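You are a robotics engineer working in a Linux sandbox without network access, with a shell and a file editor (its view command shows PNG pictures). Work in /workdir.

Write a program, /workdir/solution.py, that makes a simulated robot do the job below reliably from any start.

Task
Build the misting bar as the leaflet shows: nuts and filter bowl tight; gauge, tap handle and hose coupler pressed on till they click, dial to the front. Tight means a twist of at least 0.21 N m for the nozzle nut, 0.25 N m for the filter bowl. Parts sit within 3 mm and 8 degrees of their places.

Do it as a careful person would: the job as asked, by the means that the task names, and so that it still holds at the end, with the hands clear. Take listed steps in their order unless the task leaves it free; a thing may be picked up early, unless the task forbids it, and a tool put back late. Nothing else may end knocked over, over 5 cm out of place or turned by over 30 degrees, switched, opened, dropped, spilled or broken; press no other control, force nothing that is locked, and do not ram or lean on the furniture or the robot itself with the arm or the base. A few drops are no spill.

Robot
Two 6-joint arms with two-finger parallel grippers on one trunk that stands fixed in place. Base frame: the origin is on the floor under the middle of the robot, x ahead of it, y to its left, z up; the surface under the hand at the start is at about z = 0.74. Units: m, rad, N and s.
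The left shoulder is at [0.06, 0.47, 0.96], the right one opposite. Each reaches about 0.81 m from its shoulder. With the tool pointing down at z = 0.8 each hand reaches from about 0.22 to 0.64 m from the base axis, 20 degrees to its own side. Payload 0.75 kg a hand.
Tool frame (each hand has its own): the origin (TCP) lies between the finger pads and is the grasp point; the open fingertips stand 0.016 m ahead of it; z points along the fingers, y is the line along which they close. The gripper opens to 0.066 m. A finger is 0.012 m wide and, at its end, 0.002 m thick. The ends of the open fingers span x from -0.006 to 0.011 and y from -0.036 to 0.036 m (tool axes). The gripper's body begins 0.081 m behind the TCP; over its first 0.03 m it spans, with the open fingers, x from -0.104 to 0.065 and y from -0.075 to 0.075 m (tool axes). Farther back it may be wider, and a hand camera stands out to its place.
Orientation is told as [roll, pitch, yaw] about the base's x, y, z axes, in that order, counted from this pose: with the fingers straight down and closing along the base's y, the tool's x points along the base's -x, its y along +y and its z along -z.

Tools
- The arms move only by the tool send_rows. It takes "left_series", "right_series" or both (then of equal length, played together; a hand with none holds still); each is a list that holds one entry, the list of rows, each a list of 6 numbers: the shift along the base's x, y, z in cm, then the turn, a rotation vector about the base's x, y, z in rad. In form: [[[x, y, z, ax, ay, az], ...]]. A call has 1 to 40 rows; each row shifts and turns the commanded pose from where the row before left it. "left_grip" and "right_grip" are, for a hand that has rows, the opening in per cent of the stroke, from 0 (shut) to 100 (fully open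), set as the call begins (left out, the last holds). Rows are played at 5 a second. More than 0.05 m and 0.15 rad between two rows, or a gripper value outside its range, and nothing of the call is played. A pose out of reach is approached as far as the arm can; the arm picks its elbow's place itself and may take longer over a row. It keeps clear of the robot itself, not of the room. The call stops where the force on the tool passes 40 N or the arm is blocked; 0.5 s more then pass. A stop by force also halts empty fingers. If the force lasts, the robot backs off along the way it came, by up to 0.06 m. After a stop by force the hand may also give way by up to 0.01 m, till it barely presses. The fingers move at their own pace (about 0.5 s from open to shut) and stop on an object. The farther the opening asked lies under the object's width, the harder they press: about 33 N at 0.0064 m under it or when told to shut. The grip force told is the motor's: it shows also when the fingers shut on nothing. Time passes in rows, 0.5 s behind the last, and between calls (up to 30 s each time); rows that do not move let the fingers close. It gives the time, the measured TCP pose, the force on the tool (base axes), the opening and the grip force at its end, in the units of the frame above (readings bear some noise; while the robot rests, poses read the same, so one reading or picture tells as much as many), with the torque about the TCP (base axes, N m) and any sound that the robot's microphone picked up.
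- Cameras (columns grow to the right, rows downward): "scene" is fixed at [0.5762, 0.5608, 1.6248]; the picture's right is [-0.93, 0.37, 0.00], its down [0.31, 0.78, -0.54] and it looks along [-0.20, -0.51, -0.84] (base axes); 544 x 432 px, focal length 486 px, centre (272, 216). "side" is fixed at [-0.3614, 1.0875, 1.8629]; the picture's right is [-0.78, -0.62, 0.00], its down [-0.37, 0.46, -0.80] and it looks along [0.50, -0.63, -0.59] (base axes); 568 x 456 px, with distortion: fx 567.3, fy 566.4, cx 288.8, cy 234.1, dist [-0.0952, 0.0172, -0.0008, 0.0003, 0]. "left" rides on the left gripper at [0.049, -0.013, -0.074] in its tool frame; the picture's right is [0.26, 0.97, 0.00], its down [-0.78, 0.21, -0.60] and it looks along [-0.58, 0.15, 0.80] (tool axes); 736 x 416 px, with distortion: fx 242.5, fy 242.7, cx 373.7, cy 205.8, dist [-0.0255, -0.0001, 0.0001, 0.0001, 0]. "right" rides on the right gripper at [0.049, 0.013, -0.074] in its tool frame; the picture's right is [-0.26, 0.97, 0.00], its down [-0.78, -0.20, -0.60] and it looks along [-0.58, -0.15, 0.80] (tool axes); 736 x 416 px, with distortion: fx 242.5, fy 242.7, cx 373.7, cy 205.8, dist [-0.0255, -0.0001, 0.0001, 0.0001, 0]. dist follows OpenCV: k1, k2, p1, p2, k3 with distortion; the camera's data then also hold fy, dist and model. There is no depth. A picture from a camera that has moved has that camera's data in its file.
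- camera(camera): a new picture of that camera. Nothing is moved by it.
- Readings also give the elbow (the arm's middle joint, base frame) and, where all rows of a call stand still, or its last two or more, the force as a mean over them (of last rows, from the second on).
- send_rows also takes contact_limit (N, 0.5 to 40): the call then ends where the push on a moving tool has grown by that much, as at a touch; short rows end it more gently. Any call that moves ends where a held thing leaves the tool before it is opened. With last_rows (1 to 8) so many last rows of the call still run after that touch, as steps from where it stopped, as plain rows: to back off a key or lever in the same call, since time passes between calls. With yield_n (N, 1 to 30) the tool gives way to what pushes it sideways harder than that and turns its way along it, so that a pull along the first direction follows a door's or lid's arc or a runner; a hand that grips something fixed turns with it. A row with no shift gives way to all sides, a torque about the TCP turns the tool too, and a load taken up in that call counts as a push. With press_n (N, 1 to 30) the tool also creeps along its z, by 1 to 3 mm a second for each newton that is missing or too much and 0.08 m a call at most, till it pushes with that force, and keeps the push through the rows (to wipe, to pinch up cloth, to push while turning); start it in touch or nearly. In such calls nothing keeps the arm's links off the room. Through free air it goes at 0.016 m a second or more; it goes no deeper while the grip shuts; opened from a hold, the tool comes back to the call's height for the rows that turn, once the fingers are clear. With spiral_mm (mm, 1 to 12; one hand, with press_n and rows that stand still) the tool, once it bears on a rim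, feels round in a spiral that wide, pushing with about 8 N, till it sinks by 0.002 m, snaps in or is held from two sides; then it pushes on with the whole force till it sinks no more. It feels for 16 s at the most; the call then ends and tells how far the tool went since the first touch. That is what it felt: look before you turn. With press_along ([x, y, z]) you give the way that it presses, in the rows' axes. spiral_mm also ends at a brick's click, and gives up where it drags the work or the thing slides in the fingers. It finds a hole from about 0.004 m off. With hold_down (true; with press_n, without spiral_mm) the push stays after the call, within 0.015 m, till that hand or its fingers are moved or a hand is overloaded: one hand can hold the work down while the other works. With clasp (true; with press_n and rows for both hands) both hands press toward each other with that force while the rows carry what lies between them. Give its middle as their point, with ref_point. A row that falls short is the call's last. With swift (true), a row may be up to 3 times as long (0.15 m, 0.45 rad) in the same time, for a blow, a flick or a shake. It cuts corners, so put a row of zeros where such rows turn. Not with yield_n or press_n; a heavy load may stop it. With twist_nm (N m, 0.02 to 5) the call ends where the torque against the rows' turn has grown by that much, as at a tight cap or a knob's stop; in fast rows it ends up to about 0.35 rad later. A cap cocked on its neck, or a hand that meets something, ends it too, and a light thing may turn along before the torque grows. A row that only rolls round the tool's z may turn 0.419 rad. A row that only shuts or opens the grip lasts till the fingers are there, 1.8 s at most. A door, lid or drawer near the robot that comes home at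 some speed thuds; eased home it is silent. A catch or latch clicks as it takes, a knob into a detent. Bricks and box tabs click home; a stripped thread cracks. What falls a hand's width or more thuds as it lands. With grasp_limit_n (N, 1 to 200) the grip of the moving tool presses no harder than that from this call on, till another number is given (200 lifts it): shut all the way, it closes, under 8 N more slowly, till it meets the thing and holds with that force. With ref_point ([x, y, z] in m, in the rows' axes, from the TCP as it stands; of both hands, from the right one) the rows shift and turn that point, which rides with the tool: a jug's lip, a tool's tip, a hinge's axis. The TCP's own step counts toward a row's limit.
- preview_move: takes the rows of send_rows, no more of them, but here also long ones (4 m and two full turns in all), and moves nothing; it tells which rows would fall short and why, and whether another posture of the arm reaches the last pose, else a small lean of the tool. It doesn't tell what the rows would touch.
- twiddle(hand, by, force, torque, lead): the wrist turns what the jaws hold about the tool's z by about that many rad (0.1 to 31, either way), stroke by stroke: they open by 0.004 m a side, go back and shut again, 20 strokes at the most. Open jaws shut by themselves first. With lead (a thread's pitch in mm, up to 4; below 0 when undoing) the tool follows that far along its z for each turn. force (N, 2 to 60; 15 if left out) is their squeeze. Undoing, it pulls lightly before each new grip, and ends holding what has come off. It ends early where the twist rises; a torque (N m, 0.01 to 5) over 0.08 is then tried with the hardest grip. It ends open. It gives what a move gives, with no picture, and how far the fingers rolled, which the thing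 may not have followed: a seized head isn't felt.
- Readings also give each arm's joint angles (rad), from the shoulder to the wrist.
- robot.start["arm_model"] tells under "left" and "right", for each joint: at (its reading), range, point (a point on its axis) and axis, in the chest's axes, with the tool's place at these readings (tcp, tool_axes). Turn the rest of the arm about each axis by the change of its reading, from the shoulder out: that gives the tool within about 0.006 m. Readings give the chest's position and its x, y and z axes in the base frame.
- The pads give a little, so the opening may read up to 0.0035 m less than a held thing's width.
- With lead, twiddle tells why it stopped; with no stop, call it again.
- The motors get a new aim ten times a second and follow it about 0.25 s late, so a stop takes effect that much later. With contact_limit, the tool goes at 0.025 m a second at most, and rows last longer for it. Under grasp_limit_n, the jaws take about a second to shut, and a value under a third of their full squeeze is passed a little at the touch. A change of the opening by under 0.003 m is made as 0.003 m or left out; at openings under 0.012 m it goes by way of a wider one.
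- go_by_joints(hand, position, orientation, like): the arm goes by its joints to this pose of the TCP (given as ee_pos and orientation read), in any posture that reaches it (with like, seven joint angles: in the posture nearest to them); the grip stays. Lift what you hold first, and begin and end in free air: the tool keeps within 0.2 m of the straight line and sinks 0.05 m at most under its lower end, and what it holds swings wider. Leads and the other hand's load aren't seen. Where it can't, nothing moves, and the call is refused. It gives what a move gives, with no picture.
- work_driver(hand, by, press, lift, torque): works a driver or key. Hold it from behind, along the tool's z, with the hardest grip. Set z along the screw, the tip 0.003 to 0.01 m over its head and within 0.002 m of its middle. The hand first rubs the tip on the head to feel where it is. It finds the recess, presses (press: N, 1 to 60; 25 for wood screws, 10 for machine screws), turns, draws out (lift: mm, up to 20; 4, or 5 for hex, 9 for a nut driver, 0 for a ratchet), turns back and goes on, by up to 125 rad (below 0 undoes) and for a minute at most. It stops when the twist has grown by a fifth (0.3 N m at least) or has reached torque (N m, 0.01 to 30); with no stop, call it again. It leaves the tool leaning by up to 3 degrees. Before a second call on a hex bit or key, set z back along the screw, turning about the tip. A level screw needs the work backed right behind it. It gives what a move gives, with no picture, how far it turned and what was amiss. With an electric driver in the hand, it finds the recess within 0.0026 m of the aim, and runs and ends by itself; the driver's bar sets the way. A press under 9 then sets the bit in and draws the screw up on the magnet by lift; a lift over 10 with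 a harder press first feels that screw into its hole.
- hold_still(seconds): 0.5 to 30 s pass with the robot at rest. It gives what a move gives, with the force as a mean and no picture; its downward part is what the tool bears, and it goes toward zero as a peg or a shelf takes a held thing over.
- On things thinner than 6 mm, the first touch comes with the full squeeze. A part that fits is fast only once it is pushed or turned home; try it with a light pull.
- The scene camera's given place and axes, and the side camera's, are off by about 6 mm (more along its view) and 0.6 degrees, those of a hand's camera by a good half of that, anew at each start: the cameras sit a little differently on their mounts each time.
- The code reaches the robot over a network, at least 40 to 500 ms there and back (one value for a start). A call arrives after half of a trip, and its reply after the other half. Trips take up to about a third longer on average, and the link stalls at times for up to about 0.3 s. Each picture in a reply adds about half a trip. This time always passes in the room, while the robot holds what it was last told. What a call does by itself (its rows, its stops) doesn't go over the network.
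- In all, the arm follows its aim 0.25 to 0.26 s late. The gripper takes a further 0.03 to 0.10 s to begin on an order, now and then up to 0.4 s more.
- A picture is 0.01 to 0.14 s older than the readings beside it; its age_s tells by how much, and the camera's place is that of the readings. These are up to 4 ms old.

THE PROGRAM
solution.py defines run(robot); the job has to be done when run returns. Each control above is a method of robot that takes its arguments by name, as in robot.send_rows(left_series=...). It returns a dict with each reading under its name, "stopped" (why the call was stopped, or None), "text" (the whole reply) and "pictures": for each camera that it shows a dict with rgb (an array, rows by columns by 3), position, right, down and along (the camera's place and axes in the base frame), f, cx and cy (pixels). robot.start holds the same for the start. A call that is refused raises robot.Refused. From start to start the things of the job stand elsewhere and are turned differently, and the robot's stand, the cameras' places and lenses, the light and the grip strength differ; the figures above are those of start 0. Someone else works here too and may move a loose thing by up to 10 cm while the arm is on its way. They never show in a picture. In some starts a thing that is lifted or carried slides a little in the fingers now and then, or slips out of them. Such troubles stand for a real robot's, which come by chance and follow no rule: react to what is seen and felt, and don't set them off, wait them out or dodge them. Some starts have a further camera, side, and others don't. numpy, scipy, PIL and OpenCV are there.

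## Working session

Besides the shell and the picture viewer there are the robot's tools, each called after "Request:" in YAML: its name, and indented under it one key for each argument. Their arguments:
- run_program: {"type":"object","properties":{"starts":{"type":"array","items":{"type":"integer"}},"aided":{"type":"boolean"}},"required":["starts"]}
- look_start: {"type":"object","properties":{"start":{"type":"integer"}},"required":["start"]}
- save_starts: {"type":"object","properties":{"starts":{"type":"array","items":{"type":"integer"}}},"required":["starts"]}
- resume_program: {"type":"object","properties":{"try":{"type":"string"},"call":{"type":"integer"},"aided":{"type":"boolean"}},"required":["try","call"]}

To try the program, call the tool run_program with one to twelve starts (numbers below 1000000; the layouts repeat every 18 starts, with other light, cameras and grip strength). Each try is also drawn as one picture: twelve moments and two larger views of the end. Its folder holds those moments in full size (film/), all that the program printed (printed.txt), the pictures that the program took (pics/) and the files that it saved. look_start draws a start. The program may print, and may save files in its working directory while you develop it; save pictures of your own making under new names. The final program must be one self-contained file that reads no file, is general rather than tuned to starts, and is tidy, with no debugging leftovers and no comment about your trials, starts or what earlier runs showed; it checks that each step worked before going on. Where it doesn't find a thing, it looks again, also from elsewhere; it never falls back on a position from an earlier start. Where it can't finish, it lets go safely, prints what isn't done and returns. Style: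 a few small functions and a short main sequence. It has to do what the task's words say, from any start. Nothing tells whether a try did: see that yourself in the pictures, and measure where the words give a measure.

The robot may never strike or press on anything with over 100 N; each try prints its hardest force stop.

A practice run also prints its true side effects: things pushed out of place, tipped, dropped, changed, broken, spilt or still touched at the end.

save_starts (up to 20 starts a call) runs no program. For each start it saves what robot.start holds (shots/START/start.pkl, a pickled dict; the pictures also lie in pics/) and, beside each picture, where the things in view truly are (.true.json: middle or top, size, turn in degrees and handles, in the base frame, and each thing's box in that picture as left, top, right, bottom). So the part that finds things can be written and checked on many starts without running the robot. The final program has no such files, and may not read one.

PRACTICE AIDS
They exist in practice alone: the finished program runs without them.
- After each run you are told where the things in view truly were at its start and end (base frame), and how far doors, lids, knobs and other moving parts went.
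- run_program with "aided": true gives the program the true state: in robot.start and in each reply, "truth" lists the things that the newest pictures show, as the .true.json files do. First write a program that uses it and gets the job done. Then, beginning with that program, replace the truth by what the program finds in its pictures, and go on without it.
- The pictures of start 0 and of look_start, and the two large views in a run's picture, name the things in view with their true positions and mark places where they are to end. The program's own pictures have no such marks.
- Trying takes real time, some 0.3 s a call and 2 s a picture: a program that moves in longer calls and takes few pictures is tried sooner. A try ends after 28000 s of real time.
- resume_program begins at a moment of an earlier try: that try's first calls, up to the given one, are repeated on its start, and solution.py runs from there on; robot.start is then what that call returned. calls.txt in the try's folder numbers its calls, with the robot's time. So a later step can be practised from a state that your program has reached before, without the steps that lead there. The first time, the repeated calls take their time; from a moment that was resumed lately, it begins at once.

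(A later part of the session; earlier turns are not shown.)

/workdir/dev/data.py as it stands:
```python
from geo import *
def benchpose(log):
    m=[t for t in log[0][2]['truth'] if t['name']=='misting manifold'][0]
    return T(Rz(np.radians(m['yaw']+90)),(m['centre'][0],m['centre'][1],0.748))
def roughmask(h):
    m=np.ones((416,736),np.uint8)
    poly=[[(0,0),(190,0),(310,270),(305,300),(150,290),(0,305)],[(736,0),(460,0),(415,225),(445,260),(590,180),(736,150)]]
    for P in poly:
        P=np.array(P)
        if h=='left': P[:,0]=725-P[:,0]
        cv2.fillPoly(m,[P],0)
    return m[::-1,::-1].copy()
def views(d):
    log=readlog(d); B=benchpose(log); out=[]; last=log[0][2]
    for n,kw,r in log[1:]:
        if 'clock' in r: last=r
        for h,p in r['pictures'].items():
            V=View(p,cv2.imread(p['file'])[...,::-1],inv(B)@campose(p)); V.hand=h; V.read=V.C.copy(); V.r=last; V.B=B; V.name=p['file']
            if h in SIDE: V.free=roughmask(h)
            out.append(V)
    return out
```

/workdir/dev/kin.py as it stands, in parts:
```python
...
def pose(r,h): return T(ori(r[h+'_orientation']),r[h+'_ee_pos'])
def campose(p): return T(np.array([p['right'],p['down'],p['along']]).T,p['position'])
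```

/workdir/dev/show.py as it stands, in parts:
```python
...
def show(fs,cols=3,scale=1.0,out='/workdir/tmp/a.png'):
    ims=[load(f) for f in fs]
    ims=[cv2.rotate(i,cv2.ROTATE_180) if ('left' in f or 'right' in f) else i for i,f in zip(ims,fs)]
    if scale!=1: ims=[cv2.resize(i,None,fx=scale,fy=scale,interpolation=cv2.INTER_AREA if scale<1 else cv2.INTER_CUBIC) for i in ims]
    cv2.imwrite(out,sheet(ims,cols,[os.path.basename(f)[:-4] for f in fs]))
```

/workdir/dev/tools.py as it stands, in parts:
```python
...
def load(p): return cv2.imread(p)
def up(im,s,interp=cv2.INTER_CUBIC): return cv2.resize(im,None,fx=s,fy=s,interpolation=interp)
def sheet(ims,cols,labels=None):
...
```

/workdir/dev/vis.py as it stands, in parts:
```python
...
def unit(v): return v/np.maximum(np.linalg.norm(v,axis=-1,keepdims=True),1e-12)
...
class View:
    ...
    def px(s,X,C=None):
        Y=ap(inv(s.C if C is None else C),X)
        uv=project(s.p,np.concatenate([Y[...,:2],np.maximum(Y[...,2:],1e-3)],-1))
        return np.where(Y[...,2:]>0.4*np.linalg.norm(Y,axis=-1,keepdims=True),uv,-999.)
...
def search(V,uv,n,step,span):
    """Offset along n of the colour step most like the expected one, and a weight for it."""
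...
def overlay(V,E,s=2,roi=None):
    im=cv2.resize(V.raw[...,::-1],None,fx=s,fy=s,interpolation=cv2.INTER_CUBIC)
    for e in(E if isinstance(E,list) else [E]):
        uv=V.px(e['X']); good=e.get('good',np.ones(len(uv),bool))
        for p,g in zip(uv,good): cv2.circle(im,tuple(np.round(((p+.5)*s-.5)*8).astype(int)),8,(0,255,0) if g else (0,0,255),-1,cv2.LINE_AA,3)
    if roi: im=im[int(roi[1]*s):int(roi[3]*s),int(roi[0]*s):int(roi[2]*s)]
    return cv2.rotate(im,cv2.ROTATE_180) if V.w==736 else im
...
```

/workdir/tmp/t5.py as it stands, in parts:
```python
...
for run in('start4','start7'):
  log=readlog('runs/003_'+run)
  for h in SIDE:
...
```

```bash
cd /workdir; cat dev/tools.py dev/show.py dev/cam.py dev/ba.py; cat tmp/t4.py; ls runs/006_start2/pics | head -80; ls start0/pics pics
```

```text
import cv2, numpy as np, json, pickle, glob, os
def load(p): return cv2.imread(p)
def up(im,s,interp=cv2.INTER_CUBIC): return cv2.resize(im,None,fx=s,fy=s,interpolation=interp)
def sheet(ims,cols,labels=None):
    h=max(i.shape[0] for i in ims); w=max(i.shape[1] for i in ims)
    rows=(len(ims)+cols-1)//cols
    out=np.zeros((rows*h,cols*w,3),np.uint8)
    for k,i in enumerate(ims):
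        y,x=(k//cols)*h,(k%cols)*w
        out[y:y+i.shape[0],x:x+i.shape[1]]=i
        if labels is not None:
            cv2.putText(out,str(labels[k]),(x+4,y+16),cv2.FONT_HERSHEY_SIMPLEX,0.5,(0,0,0),3)
            cv2.putText(out,str(labels[k]),(x+4,y+16),cv2.FONT_HERSHEY_SIMPLEX,0.5,(0,255,255),1)
    return out
import sys; sys.path.insert(0,'/workdir/dev')
from tools import *
def show(fs,cols=3,scale=1.0,out='/workdir/tmp/a.png'):
    ims=[load(f) for f in fs]
    ims=[cv2.rotate(i,cv2.ROTATE_180) if ('left' in f or 'right' in f) else i for i,f in zip(ims,fs)]
    if scale!=1: ims=[cv2.resize(i,None,fx=scale,fy=scale,interpolation=cv2.INTER_AREA if scale<1 else cv2.INTER_CUBIC) for i in ims]
    cv2.imwrite(out,sheet(ims,cols,[os.path.basename(f)[:-4] for f in fs]))
from rig import *
import cv2
def project(p,X):
    """X: points in camera frame."""
    x=X[...,0]/X[...,2]; y=X[...,1]/X[...,2]; r2=x*x+y*y
    k=p.get('dist',np.zeros(5))
    g=1+r2*(k[0]+r2*k[1])
    return np.stack([p['f']*(x*g+2*k[2]*x*y+k[3]*(r2+2*x*x))+p['cx'],p.get('fy',p['f'])*(y*g+k[2]*(r2+2*y*y)+2*k[3]*x*y)+p['cy']],-1)
def ap(M,X): return X@M[:3,:3].T+M[:3,3]
def bev(im,p,C,z,x0,x1,y0,y1,res):
    xs=np.arange(x1,x0,-res); ys=np.arange(y1,y0,-res)
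    X=np.stack(np.broadcast_arrays(xs[:,None],ys[None,:],z),-1)
    Xc=ap(inv(C),X); uv=project(p,Xc).astype(np.float32); uv[(Xc[...,2]<0.3*np.linalg.norm(Xc,axis=-1))]=-1
    return cv2.remap(im,uv[...,0],uv[...,1],cv2.INTER_CUBIC)
def grid(im,x0,x1,y0,y1,res,step=0.05):
    for x in np.arange(np.ceil(x0/step),x1/step)*step:
        v=int(round((x1-x)/res)); cv2.line(im,(0,v),(im.shape[1],v),(0,255,255),1); cv2.putText(im,'%d'%round(x*1000),(2,v-2),0,0.4,(0,255,255))
    for y in np.arange(np.ceil(y0/step),y1/step)*step:
        u=int(round((y1-y)/res)); cv2.line(im,(u,0),(u,im.shape[0]),(0,255,255),1); cv2.putText(im,'%d'%round(y*1000),(u+2,12),0,0.4,(0,255,255))
    return im
from data import *
def geoba(model,G,Vs,free,spans,sig=(0.01,0.05),movecam=True,gsig=3.,others=None,gap=0.025,verbose=True):
    G=dict(G)
    for span in spans:
        S=model(G); Sd=[model({**G,k:G[k]+0.05}) for k in free]
        n=len(free); HH=np.eye(n)/gsig**2; bb=np.zeros(n); keep=[]; allr=[]
        for V in Vs:
            M=getattr(V,'M',np.eye(4)); Sv=S.at(M) if hasattr(V,'M') else S
            E=edges(Sv,V,getattr(V,'others',others),gap)
            if len(E['X'])<10: continue
            uv=V.px(E['X']); d,w=search(V,uv,E['n'],E['step'],span); c=V.C[:3,3]
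            Js=slope(V,E['X'],E['n'],c); X0=local(S,E['j'],E['U'])
            Jg=np.stack([(((local(s,E['j'],E['U'])-X0)@M[:3,:3].T)*Js[:,:3]).sum(1)/0.05 for s in Sd],1)
            sc=span/3.5; k=w/(1+(d/sc)**2)**2/sc**2; J=-Js
            A=J.T@(J*k[:,None])+np.diag(np.repeat(1/np.array(sig)**2,3))*(1 if movecam else 1e9); Bm=J.T@(Jg*k[:,None]); a=J.T@(k*d)
            Ai=np.linalg.inv(A); HH+=Jg.T@(Jg*k[:,None])-Bm.T@Ai@Bm; bb+=Jg.T@(k*d)-Bm.T@Ai@a
            keep.append((V,Ai,Bm,a,c)); E['good']=(w>0)&(np.abs(d)<1); E['d']=d; E['w']=w; V.E=E; allr.append(np.where(w>0,np.abs(d),9))
        x=np.linalg.solve(HH,bb)
        for k,v in zip(free,x): G[k]+=v
        for V,Ai,Bm,a,c in keep: V.C=twist(Ai@(a-Bm@x),c)@V.C
        r=np.concatenate(allr)
        if verbose: print(span,'inl',(r<1).mean().round(3),'med',np.median(r[r<2]).round(3),'step',np.abs(x).max().round(2))
    return G
def fmt(G): return 'dict('+','.join(f'{k}={round(float(v),1)}' for k,v in G.items())+')'
import sys; sys.path.insert(0,'/workdir/dev')
from vis import *
from scipy.optimize import least_squares
D=pickle.load(open('tmp/kd.pkl','rb'))
XM={'left':T(rv([-0.5445,-0.4191,1.263]),[0.0487,-0.0127,-0.074]),'right':T(rv([-0.4489,-0.5835,1.7597]),[0.0485,0.0133,-0.0748])}
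def tw(x): return T(rv(x[3:]),x[:3])
def grav(h,q):
    M,P,A=fk(h,q,True)
    coms=[((P[1]+P[2])/2,0.8,2),((P[2]+P[3])/2,0.75,4),(P[3]+0.09*M[:3,2],0.9,6)]
    t=np.zeros(6)
    for c,m,n in coms: t[:n]+=np.einsum('ij,ij->i',A[:n],np.cross(c-P[:n],[0,0,-9.81*m]))
    return t
def model(h,q,x,use):
    dq=x[:6]+x[18:24]*grav(h,q)
    return tw(x[12:18])@fk(h,q+dq)@tw(x[6:12])
for use in(['q','tool'],['q','tool','base'],['q','tool','flex'],['q','tool','base','flex']):
 print(use)
 for run in('start4','start7'):
  for h in SIDE:
    X=XM[h]; W=[d for d in D if run in d['name'] and d['hand']==h and d['good']>0.62 and d['n']>350]
    Q=[ik(h,d['B']@d['read']@inv(X)) for d in W]; Pt=[d['B']@d['C']@inv(X) for d in W]
    sig=np.r_[[0.1]*6,[0.01]*3,[0.01]*3,[0.01*('base' in use)]*3,[0.02*('base' in use)]*3,[0.02*('flex' in use)]*6]+1e-9
    def res(u):
        x=u*sig; r=[]
        for q,P in zip(Q,Pt):
            M=model(h,q,x,use); r.append(np.r_[(M-P)[:3,3]/0.0005,lg(M[:3,:3]@P[:3,:3].T)/0.003])
        return np.r_[np.concatenate(r),u]
    s=least_squares(res,np.zeros(24),loss='soft_l1'); x=s.x*sig; r=s.fun[:-24].reshape(-1,6)
    print('  ',run,h,len(W),'rms mm',(r[:,:3].std(0)*0.5).round(2),'deg',np.degrees(r[:,3:].std(0)*0.003).round(2))
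    print('      dq',np.degrees(x[:6]).round(1),'tool',(x[6:9]*1000).round(1),np.degrees(x[9:12]).round(1),'base',(x[12:15]*1000).round(1),np.degrees(x[15:18]).round(1),'flex',np.degrees(x[18:]).round(2))
000_left.json
000_left.png
000_right.json
000_right.png
000_scene.json
000_scene.png
000_side.json
000_side.png
006_left.json
006_left.png
010_left.json
010_left.png
015_left.json
015_left.png
020_left.json
020_left.png
025_left.json
025_left.png
027_left.json
027_left.png
029_left.json
029_left.png
032_left.json
032_left.png
034_left.json
034_left.png
039_left.json
039_left.png
044_left.json
044_left.png
049_left.json
049_left.png
054_left.json
054_left.png
058_left.json
058_left.png
063_left.json
063_left.png
068_left.json
068_left.png
073_left.json
073_left.png
078_left.json
078_left.png
082_left.json
082_left.png
087_left.json
087_left.png
093_left.json
093_left.png
100_right.json
100_right.png
105_right.json
105_right.png
110_right.json
110_right.png
114_right.json
114_right.png
119_right.json
119_right.png
121_right.json
121_right.png
123_right.json
123_right.png
126_right.json
126_right.png
128_right.json
128_right.png
133_right.json
133_right.png
137_right.json
137_right.png
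142_right.json
142_right.png
147_right.json
147_right.png
151_right.json
151_right.png
156_right.json
156_right.png
pics:

start0/pics:
000_left.json
000_left.png
000_right.json
000_right.png
000_scene.json
000_scene.png
000_side.json
000_side.png
```

View /workdir/start0/pics/000_scene.png

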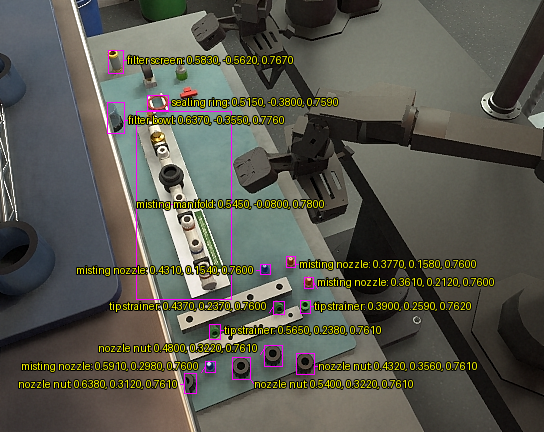

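```bash
cd /workdir; cat > tmp/s.py <<'E'
import sys; sys.path.insert(0,'/workdir/dev')
from show import *
fs=sorted(glob.glob('runs/006_start2/pics/*_left.png'))[10:22]
show(fs[0:12:2],2,1.0,'tmp/a.png')
fs=sorted(glob.glob('runs/006_start2/pics/*_right.png'))[10:]
show(fs[0::3],2,1.0,'tmp/b.png')
E
python tmp/s.py
```

```text
(no output)
```

View /workdir/tmp/a.png

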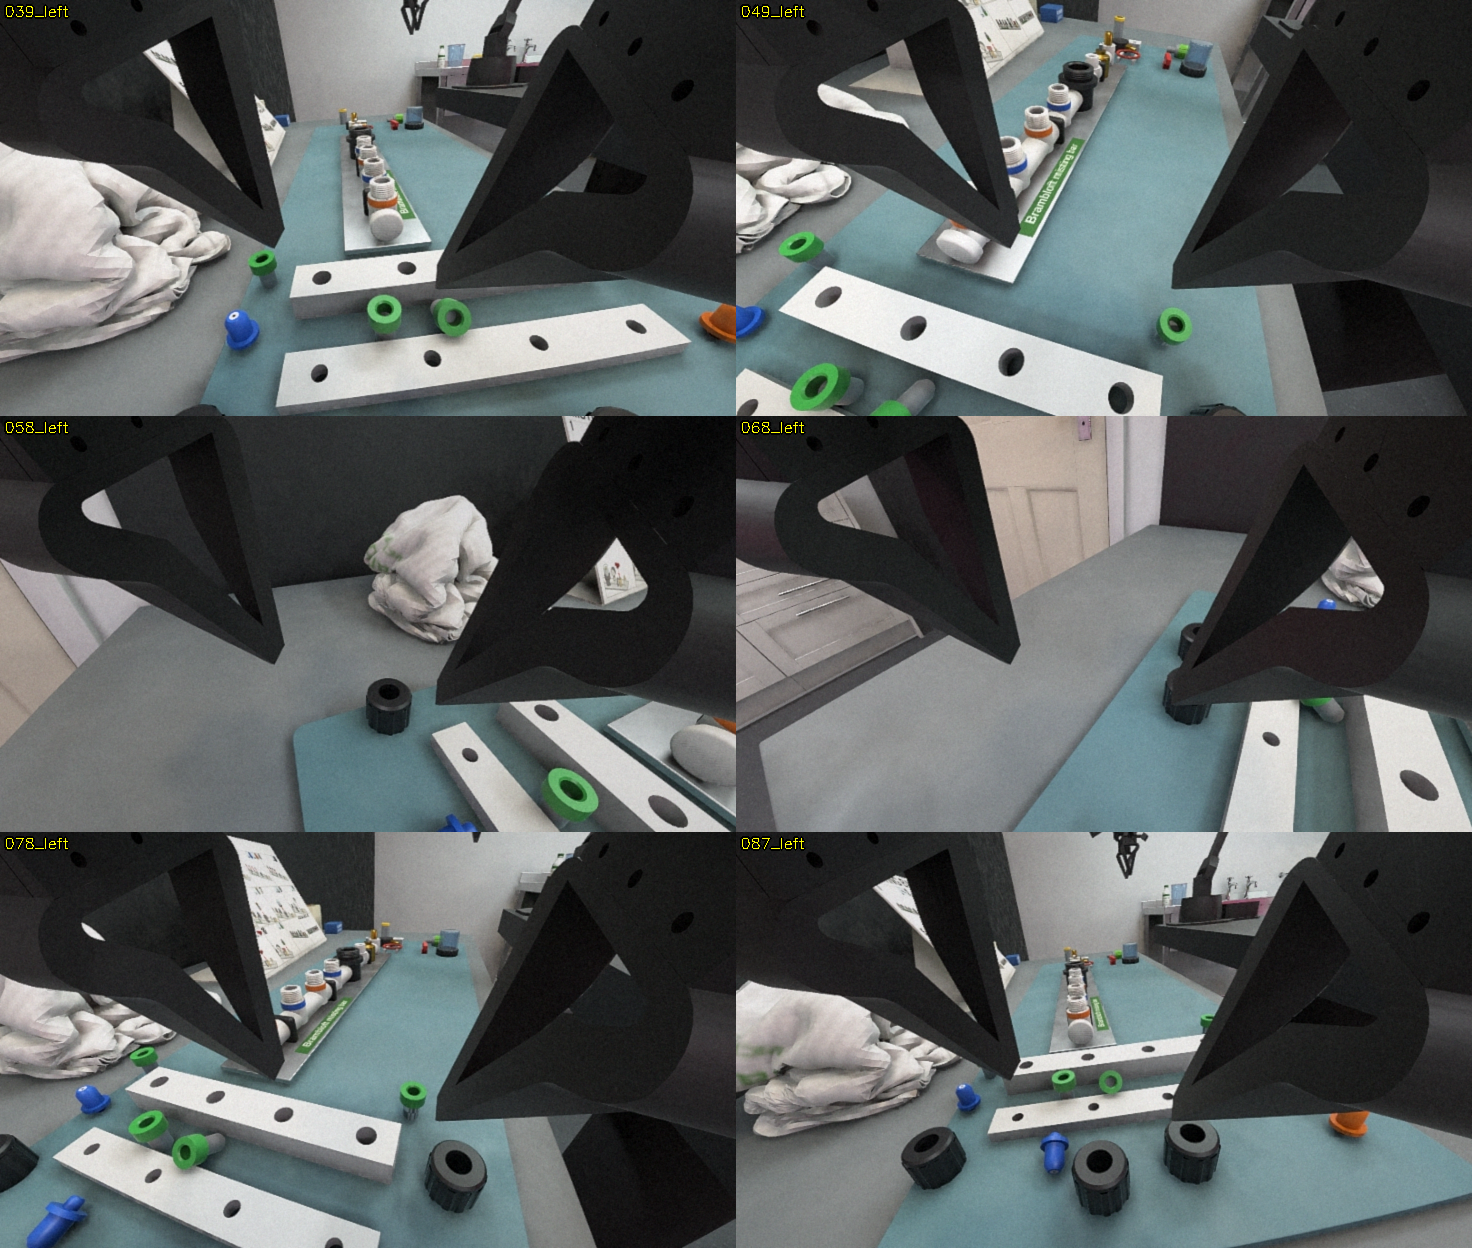

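View /workdir/tmp/b.png

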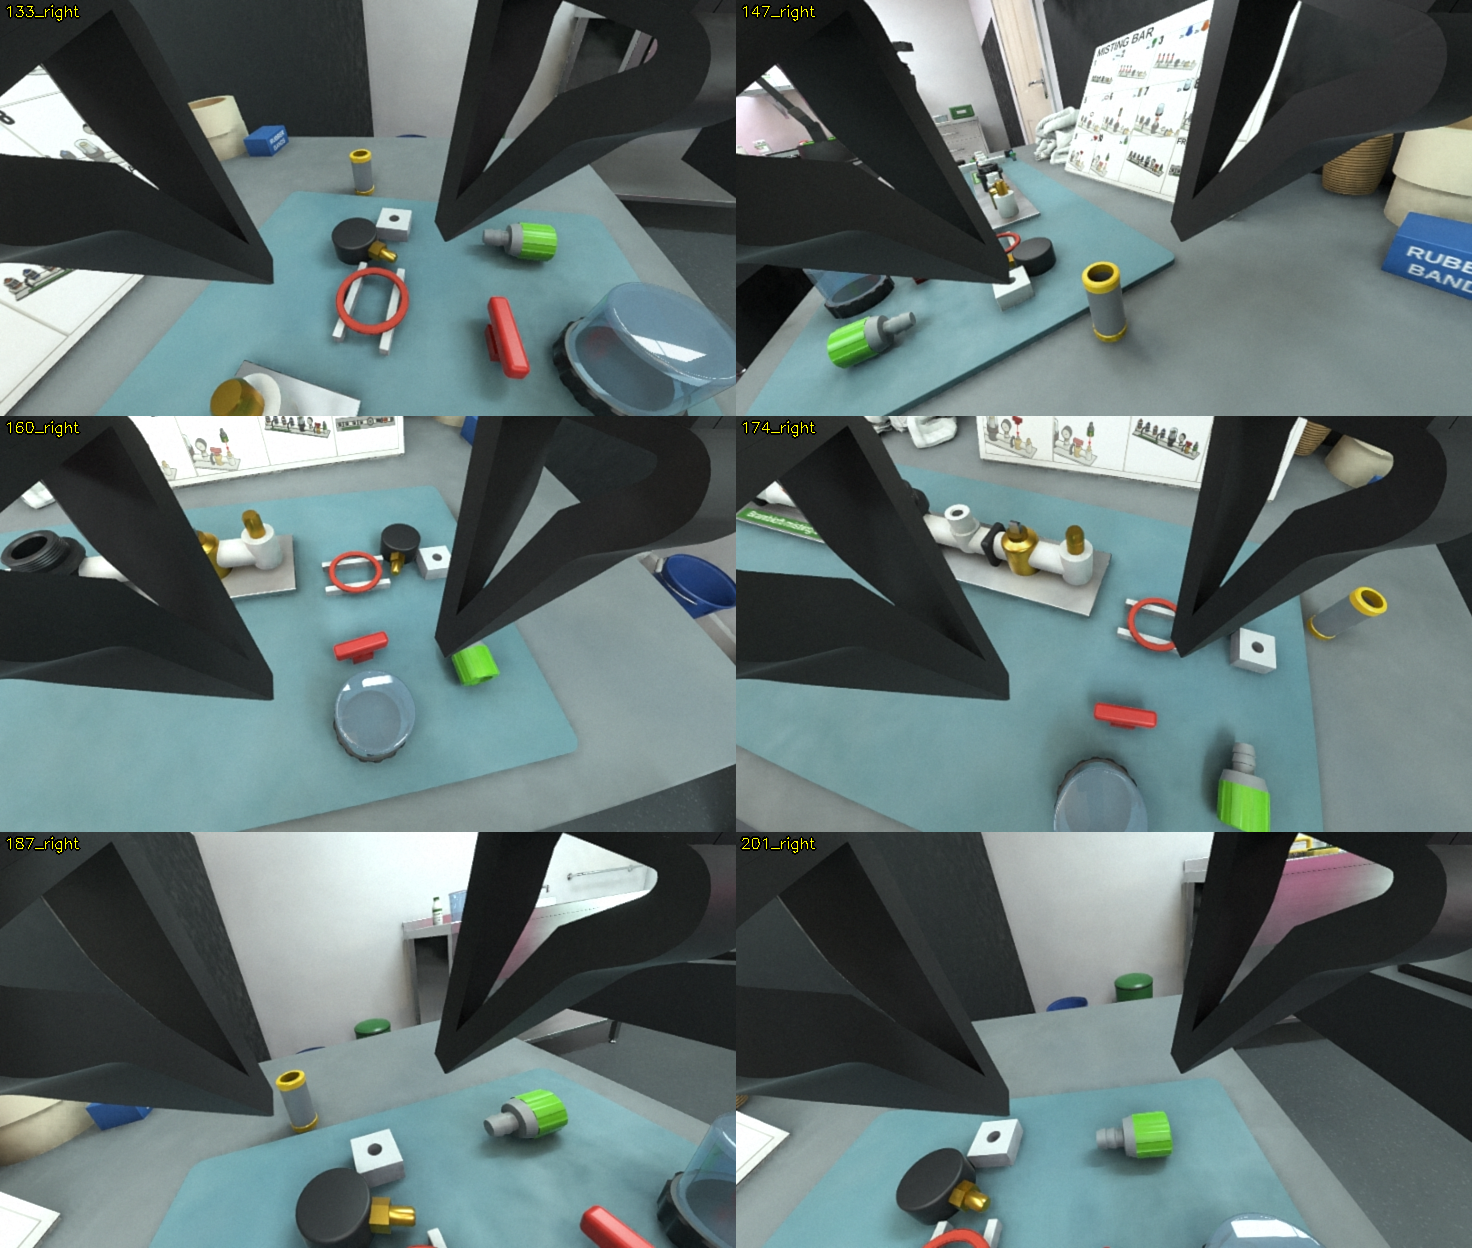

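```bash
cd /workdir; cat > tmp/s.py <<'E'
import sys; sys.path.insert(0,'/workdir/dev')
from show import *
fs=sorted(glob.glob('runs/006_start9/pics/*_left.png'))[5:10]
ims=[cv2.rotate(load(f),cv2.ROTATE_180) for f in fs]
lut=(255*(np.arange(256)/255)**0.55).astype(np.uint8)
cv2.imwrite('tmp/a.png',np.vstack([up(lut[ims[k]],2) for k in (4,2)]))
E
python tmp/s.py
```

```text
(no output)
```

View /workdir/tmp/a.png

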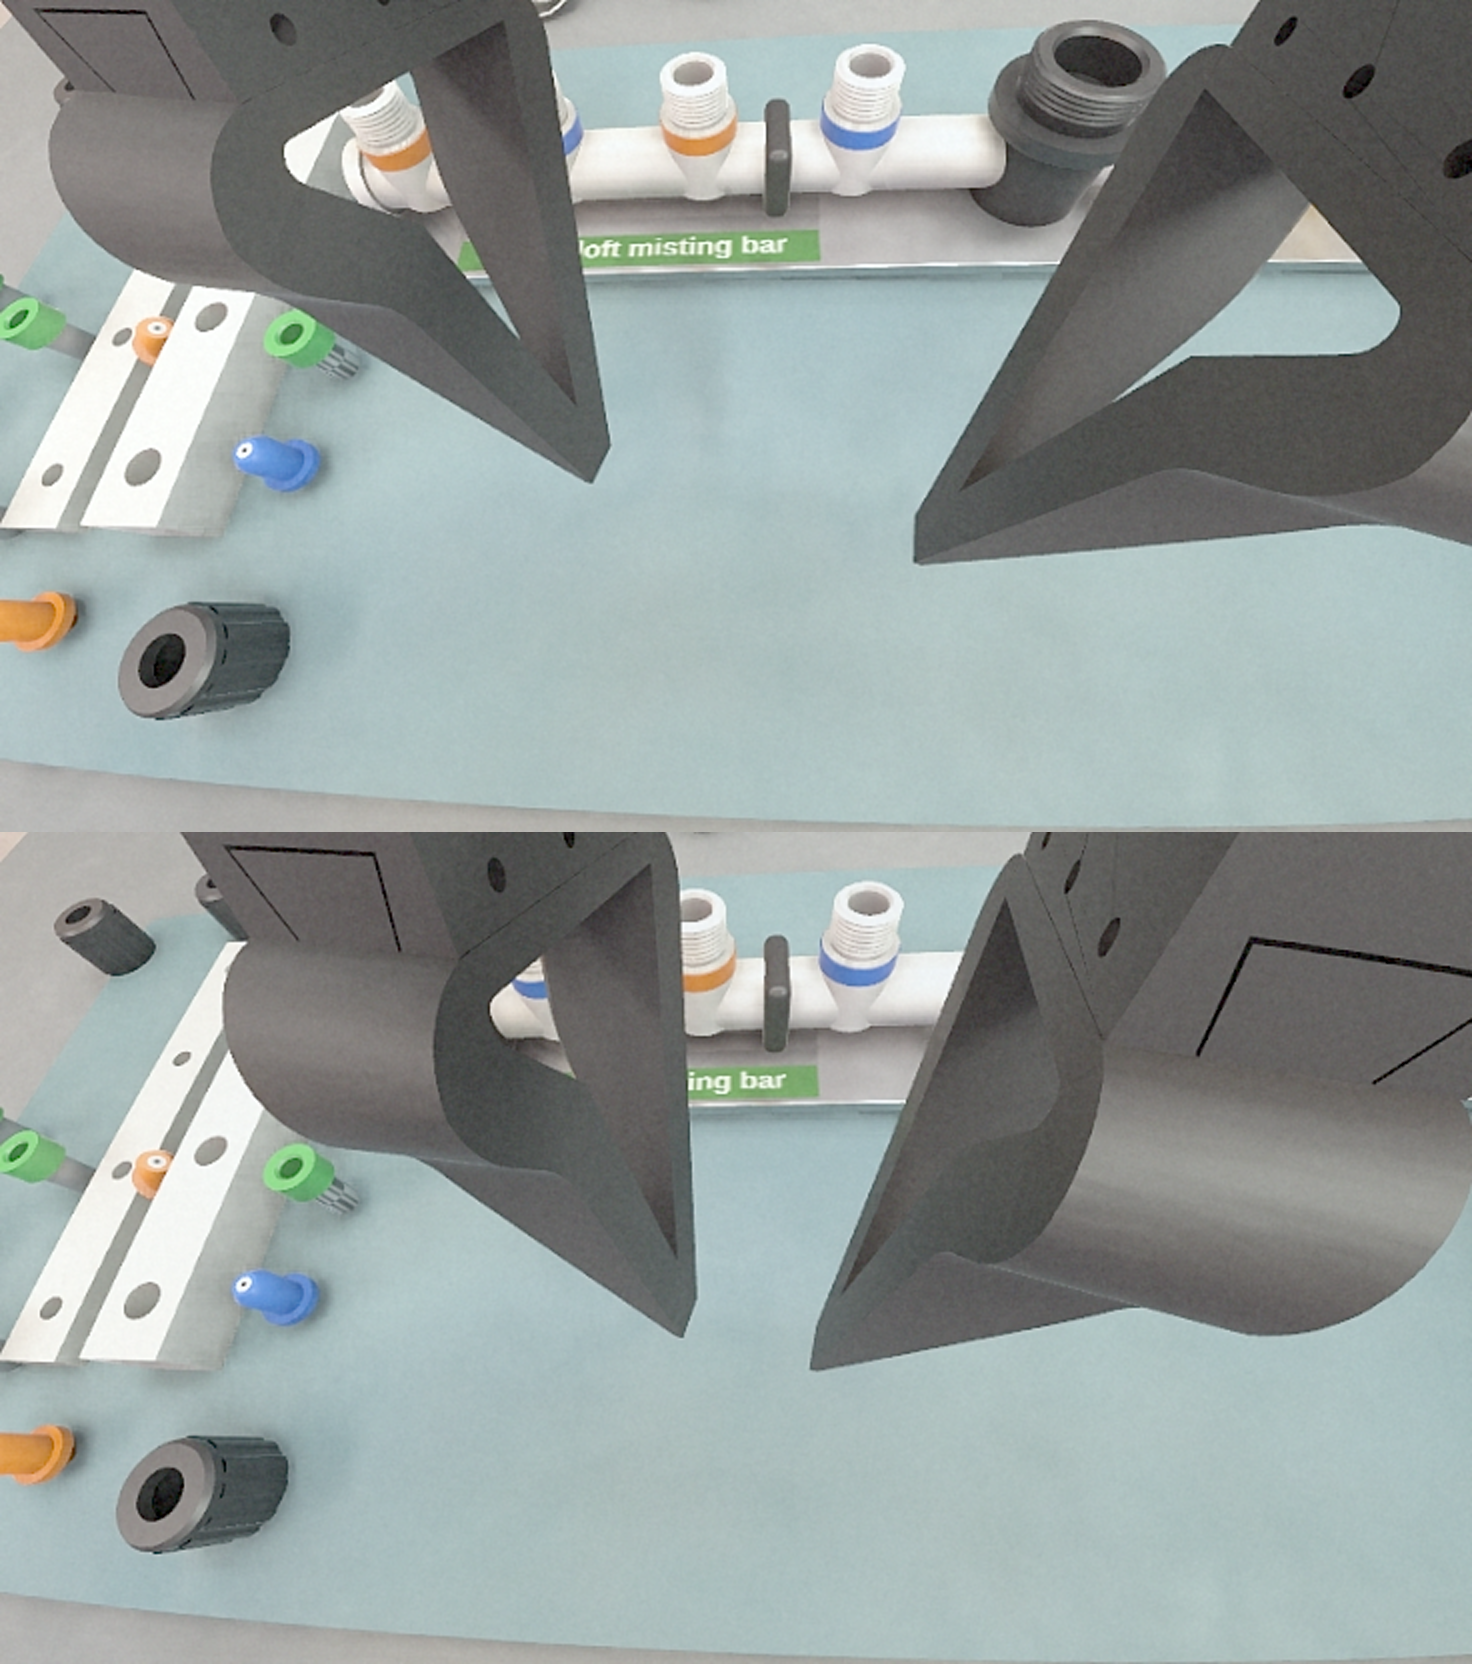

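```bash
cd /workdir; cat > tmp/f1.py <<'E'
import sys; sys.path.insert(0,'/workdir/dev')
from data import *
from tools import *
from scipy.optimize import least_squares
XM={'left':T(rv([-0.5445,-0.4191,1.263]),[0.0487,-0.0127,-0.074]),'right':T(rv([-0.4489,-0.5835,1.7597]),[0.0485,0.0133,-0.0748])}
def tw(x): return T(rv(x[3:]),x[:3])
groups=[]
for run in('006_start2','006_start9','006_start11','006_start12'):
    Vs=views('runs/'+run)
    for h in SIDE:
        W=[V for V in Vs if V.hand==h][4:9]
        for V in W: V.gw=V.r[h+'_grip_width']; V.free[:]=1; V.Xr=inv(pose(V.r,h))@campose(V.p)
        groups.append((run,h,W))
        print(run,h,[round(V.gw*1e3,1) for V in W],(W[0].Xr[:3,3]*1e3).round(1))
P=np.array([-2,0,16, 9,0,16, -15,0, 24,17, 9,1.])  # A,B,F(z=-50),N(z=-40),B2
def lines(P,gw):
    A=P[0:3];B=P[3:6];F=np.r_[P[6:8],-50];N=np.r_[P[8:10],-40];B2=np.r_[P[10:12],P[5]]
    out=[]
    for s in(-1,1):
        f=lambda p:np.array([p[0],s*(p[1]+gw*500),p[2]])/1e3
        out+= [(f(A),f(F),np.linspace(.05,.8,14)),(f(A),f(B),np.linspace(.25,.75,4)),(f(B2),f(N),np.linspace(.06,.7,14))]
    X=np.concatenate([a+t[:,None]*(b-a) for a,b,t in out]); D=np.concatenate([np.tile(b-a,(len(t),1)) for a,b,t in out])
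    cen=np.concatenate([np.tile([.005,s*(gw/2+.003),-.015],(32,1)) for s in(-1,1)])
    return X,D,cen
xs=np.zeros((len(groups),6))
def measure(V,C,span):
    X,D,cen=lines(P,V.gw); uv=V.px(X,C); n=unit(V.px(X+1e-3*D,C)-uv)[:,::-1]*[1,-1]
    n*=np.sign(((uv-V.px(cen,C))*n).sum(1))[:,None]
    d,w=search(V,uv,n,np.tile([45.,-20,-5],(len(uv),1)),span)
    return uv+d[:,None]*n,n,w
for span in(22,14,8,4,3):
    obs=[[measure(V,tw(x)@XM[h],span) for V in W] for (run,h,W),x in zip(groups,xs)]
    def res(u):
        Pn=u[:12]; r=[(Pn-P)/3]
        for (run,h,W),x,o in zip(groups,u[12:].reshape(-1,6),obs):
            C=tw(x*[1e-3,1e-3,1e-3,.01,.01,.01])@XM[h]
            for V,(hit,n,w) in zip(W,o): r.append(((V.px(lines(Pn,V.gw)[0],C)-hit)*n).sum(1)*w/(span/8))
            r.append(np.r_[((C-XM[h])[:3,3])/0.003,x[3:]/.6])
        return np.concatenate(r)
    s=least_squares(res,np.r_[P,(xs/[1e-3,1e-3,1e-3,.01,.01,.01]).ravel()],loss='cauchy',max_nfev=12); P=s.x[:12]; xs=s.x[12:].reshape(-1,6)*[1e-3,1e-3,1e-3,.01,.01,.01]
    r=s.fun[s.fun!=0]*span/8; print(span,P.round(2),np.median(np.abs(r)).round(3),(np.abs(r)<1).mean().round(3))
for (run,h,W),x in zip(groups,xs): print(run,h,(((tw(x)@XM[h])-XM[h])[:3,3]*1e3).round(1),np.degrees(x[3:]).round(2))
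ims=[]
for g in(0,3):
  for k in(4,3):
    run,h,W=groups[g]; V=W[k]; V.C=tw(xs[g])@XM[h]; ims.append(overlay(V,dict(X=lines(P,V.gw)[0]),1))
cv2.imwrite('tmp/a.png',sheet(ims,2))
pickle.dump((P,xs,[(a,b) for a,b,c in groups]),open('tmp/f1.pkl','wb'))
E
python tmp/f1.py; python tmp/t4.py | grep -A9 "^\['q', 'tool', 'base'\]"
```

```text
006_start2 left [52.9, 40.0, 25.9, 13.0, 65.9] [ 48.3 -12.9 -73.6]
006_start2 right [52.9, 40.0, 25.9, 13.0, 65.5] [ 47.7  13.2 -74.8]
006_start9 left [52.9, 39.9, 26.0, 13.0, 65.9] [ 48.1 -13.  -73.7]
006_start9 right [52.9, 39.9, 26.0, 13.0, 65.9] [ 47.8  13.  -74.6]
006_start11 left [53.0, 39.9, 26.0, 12.9, 66.0] [ 48.2 -13.1 -73.2]
006_start11 right [53.0, 39.9, 26.0, 12.9, 66.0] [ 49.5  13.8 -74.1]
006_start12 left [52.9, 40.0, 25.9, 13.0, 65.5] [ 48.7 -12.6 -73.7]
006_start12 right [52.9, 40.0, 25.9, 13.0, 65.5] [ 49.2  12.1 -74.2]
22 [ -0.34   0.43  15.22   9.12   0.09  15.98 -19.37   5.03  23.46  20.52   9.9    2.44] 0.275 0.891
14 [  0.91  -0.08  15.59   9.28   0.06  15.74 -22.87   6.54  22.17  25.03  10.53   1.98] 0.091 0.966
8 [  0.85  -0.08  15.46   9.3    0.04  15.68 -23.16   6.67  21.77  26.19  10.52   1.96] 0.076 0.972
4 [  0.73  -0.07  15.47   9.31   0.02  15.65 -23.17   6.64  21.63  26.32  10.43   1.98] 0.067 0.987
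3 [  0.68  -0.07  15.45   9.32   0.02  15.62 -23.16   6.61  21.57  26.33  10.39   1.98] 0.066 0.993
006_start2 left [-2.3 -1.8 -0.6] [-0.32  0.31  0.25]
006_start2 right [-1.3 -2.9  7.2] [-0.03 -0.01 -0.3 ]
006_start9 left [ 3.1  5.8 -0.3] [-0.13 -0.04 -0.13]
006_start9 right [ 1.7  3.4 -4.9] [-0.17  0.02  0.11]
006_start11 left [-0.4  1.4  3. ] [-0.43 -0.63 -0.18]
006_start11 right [ 0.9  0.7 -2.8] [ 0.32 -0.46  0.07]
006_start12 left [ 0.6 -0.9  0.1] [-0.32  0.2  -0.21]
006_start12 right [-1.5 -1.9  6.5] [-0.15  0.03  0.05]
['q', 'tool', 'base']
   start4 left 29 rms mm [0.22 0.25 0.18] deg [0.04 0.04 0.05]
      dq [ 0.4  0.2 -0.4 -1.1  0.3 -0.8] tool [ 0.3 -2.4  1.7] [-0.1 -0.4 -0. ] base [-0.9 -3.5  2.8] [-0.2  0.   0.1] flex [-0.  0.  0.  0.  0.  0.]
   start4 right 29 rms mm [0.24 0.22 0.21] deg [0.04 0.08 0.07]
      dq [ 1.1 -0.3 -0.1 -1.7 -0.7 -3.1] tool [-3.1 -1.2 -1.6] [ 0.2 -0.5 -0. ] base [-4.6 -3.6 -0.9] [-0.3  0.3 -0.5] flex [-0.  0. -0. -0.  0.  0.]
   start7 left 30 rms mm [0.27 0.29 0.32] deg [0.06 0.05 0.08]
      dq [-0.  -0.5 -0.6 -0.2  3.8  3. ] tool [2.5 2.5 0.4] [-0.2  0.1  0. ] base [-1.   4.7 -2.4] [0.3 0.7 0.2] flex [0. 0. 0. 0. 0. 0.]
   start7 right 28 rms mm [0.34 0.23 0.26] deg [0.06 0.07 0.08]
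      dq [ 1.8 -0.3 -0.5 -3.4 -1.2  6.1] tool [ 1.8 -2.9  0.7] [-0.1 -0.3  0. ] base [-8.7  0.2 -0.7] [-0.2  0.5 -0.8] flex [ 0.  0.  0. -0.  0.  0.]
['q', 'tool', 'flex']
```

View /workdir/tmp/a.png

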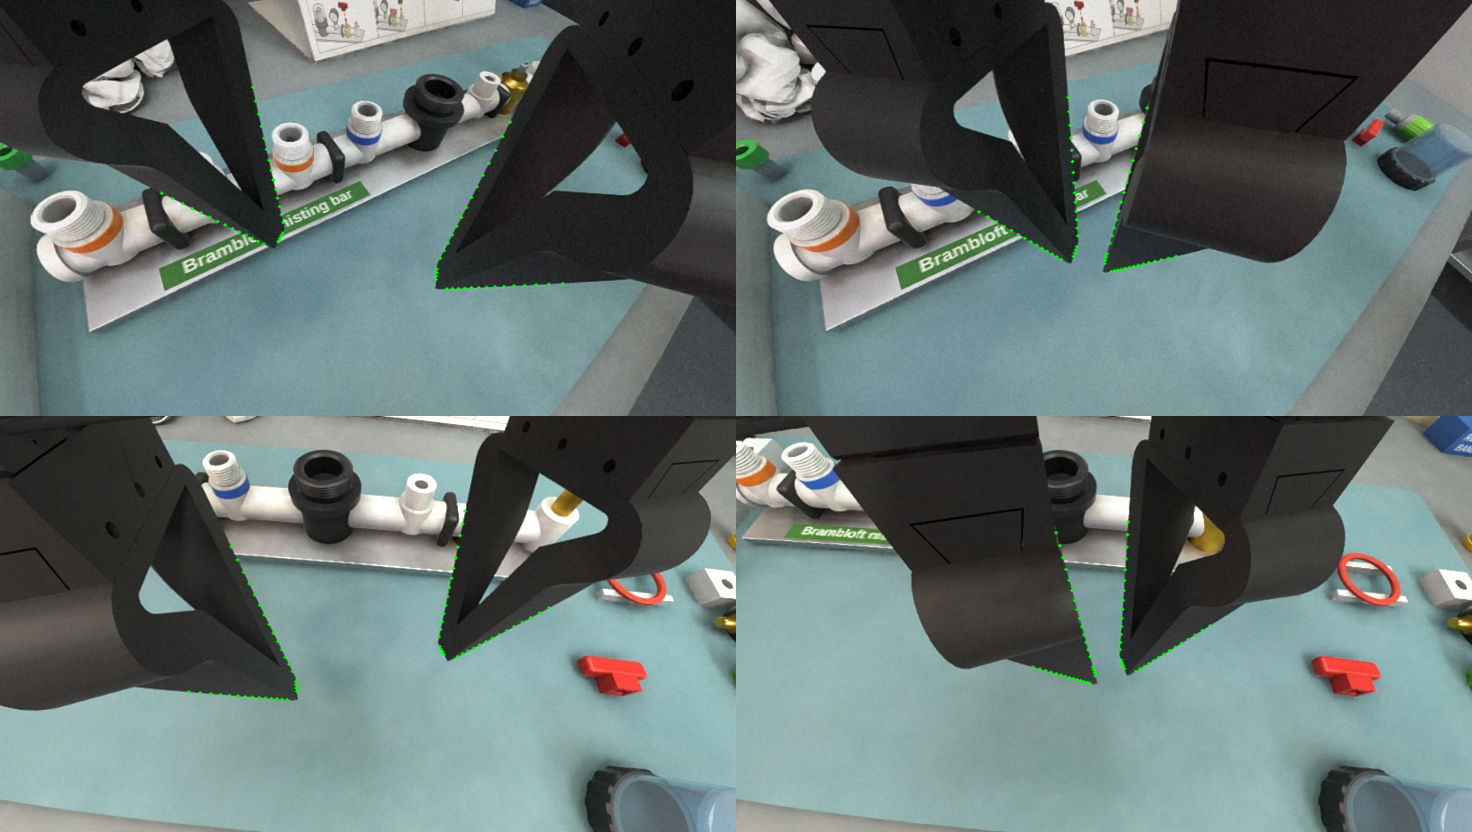

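```bash
cd /workdir; cat > tmp/f2.py <<'E'
import sys; sys.path.insert(0,'/workdir/dev')
src=open('tmp/f1.py').read()
exec(src[:src.index('groups=[]')]); exec(src[src.index('def lines'):src.index('xs=np.zeros')]); exec(src[src.index('def measure'):src.index('for span in(22')])
P=pickle.load(open('tmp/f1.pkl','rb'))[0]
D=pickle.load(open('tmp/kd.pkl','rb'))
for run in('start4','start7'):
    Vs=views('runs/003_'+run)
    for h in SIDE:
        W=[V for V in Vs if V.hand==h][:20]
        for V in W: V.gw=V.r[h+'_grip_width']; V.free[:]=1
        x=np.zeros(6); sc=np.array([1e-3,1e-3,1e-3,.01,.01,.01])
        for span in(22,14,8,4,3):
            o=[measure(V,tw(x*sc)@XM[h],span) for V in W]
            def res(x):
                C=tw(x*sc)@XM[h]
                return np.concatenate([((V.px(lines(P,V.gw)[0],C)-hit)*n).sum(1)*w/(span/8) for V,(hit,n,w) in zip(W,o)]+[((C-XM[h])[:3,3])/0.003,x[3:]/.6])
            x=least_squares(res,x,loss='cauchy').x
        X=tw(x*sc)@XM[h]
        Wd=[d for d in D if run in d['name'] and d['hand']==h and d['good']>0.62 and d['n']>350]
        Q=[ik(h,d['B']@d['read']@inv(XM[h])) for d in Wd]; Pt=[d['B']@d['C']@inv(X) for d in Wd]
        sig=np.r_[[0.1]*6,[0.01]*3,[0.02,.02,1e-6],[0.01]*3,[0.02]*3]
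        def res(u):
            x=u*sig; r=[]
            for q,Pp in zip(Q,Pt):
                M=tw(x[12:18])@fk(h,q+x[:6])@tw(x[6:12]); r.append(np.r_[(M-Pp)[:3,3]/0.0005,lg(M[:3,:3]@Pp[:3,:3].T)/0.003])
            return np.r_[np.concatenate(r),u]
        s=least_squares(res,np.zeros(18),loss='soft_l1'); y=s.x*sig
        print(run,h,'gw',np.round([min(V.gw for V in W),max(V.gw for V in W)],4),'mount',((X-XM[h])[:3,3]*1e3).round(1),np.degrees(x[3:]*.01).round(2),'| finger frame in kinematic tool frame',(y[6:9]*1e3).round(2),np.degrees(y[9:12]).round(2))
E
python tmp/f2.py
```

```text
start4 left gw [0.066 0.066] mount [ 2.5 -3.   1.1] [-0.28 -0.39  0.04] | finger frame in kinematic tool frame [-1.68  0.3   1.05] [ 0.22 -0.05 -0.  ]
start4 right gw [0.066 0.066] mount [-0.2 -1.1 -1.2] [ 0.24 -0.62  0.55] | finger frame in kinematic tool frame [-2.19  0.64  0.16] [-0.08  0.07 -0.  ]
start7 left gw [0.066 0.066] mount [4.2 1.6 0.1] [-0.42  0.09 -0.15] | finger frame in kinematic tool frame [-1.91  0.19  0.25] [ 0.19 -0.03  0.  ]
start7 right gw [0.066 0.066] mount [ 4.3 -3.4  0.9] [-0.   -0.29  0.17] | finger frame in kinematic tool frame [-2.15  0.65  0.03] [-0.14 -0.02  0.  ]
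```

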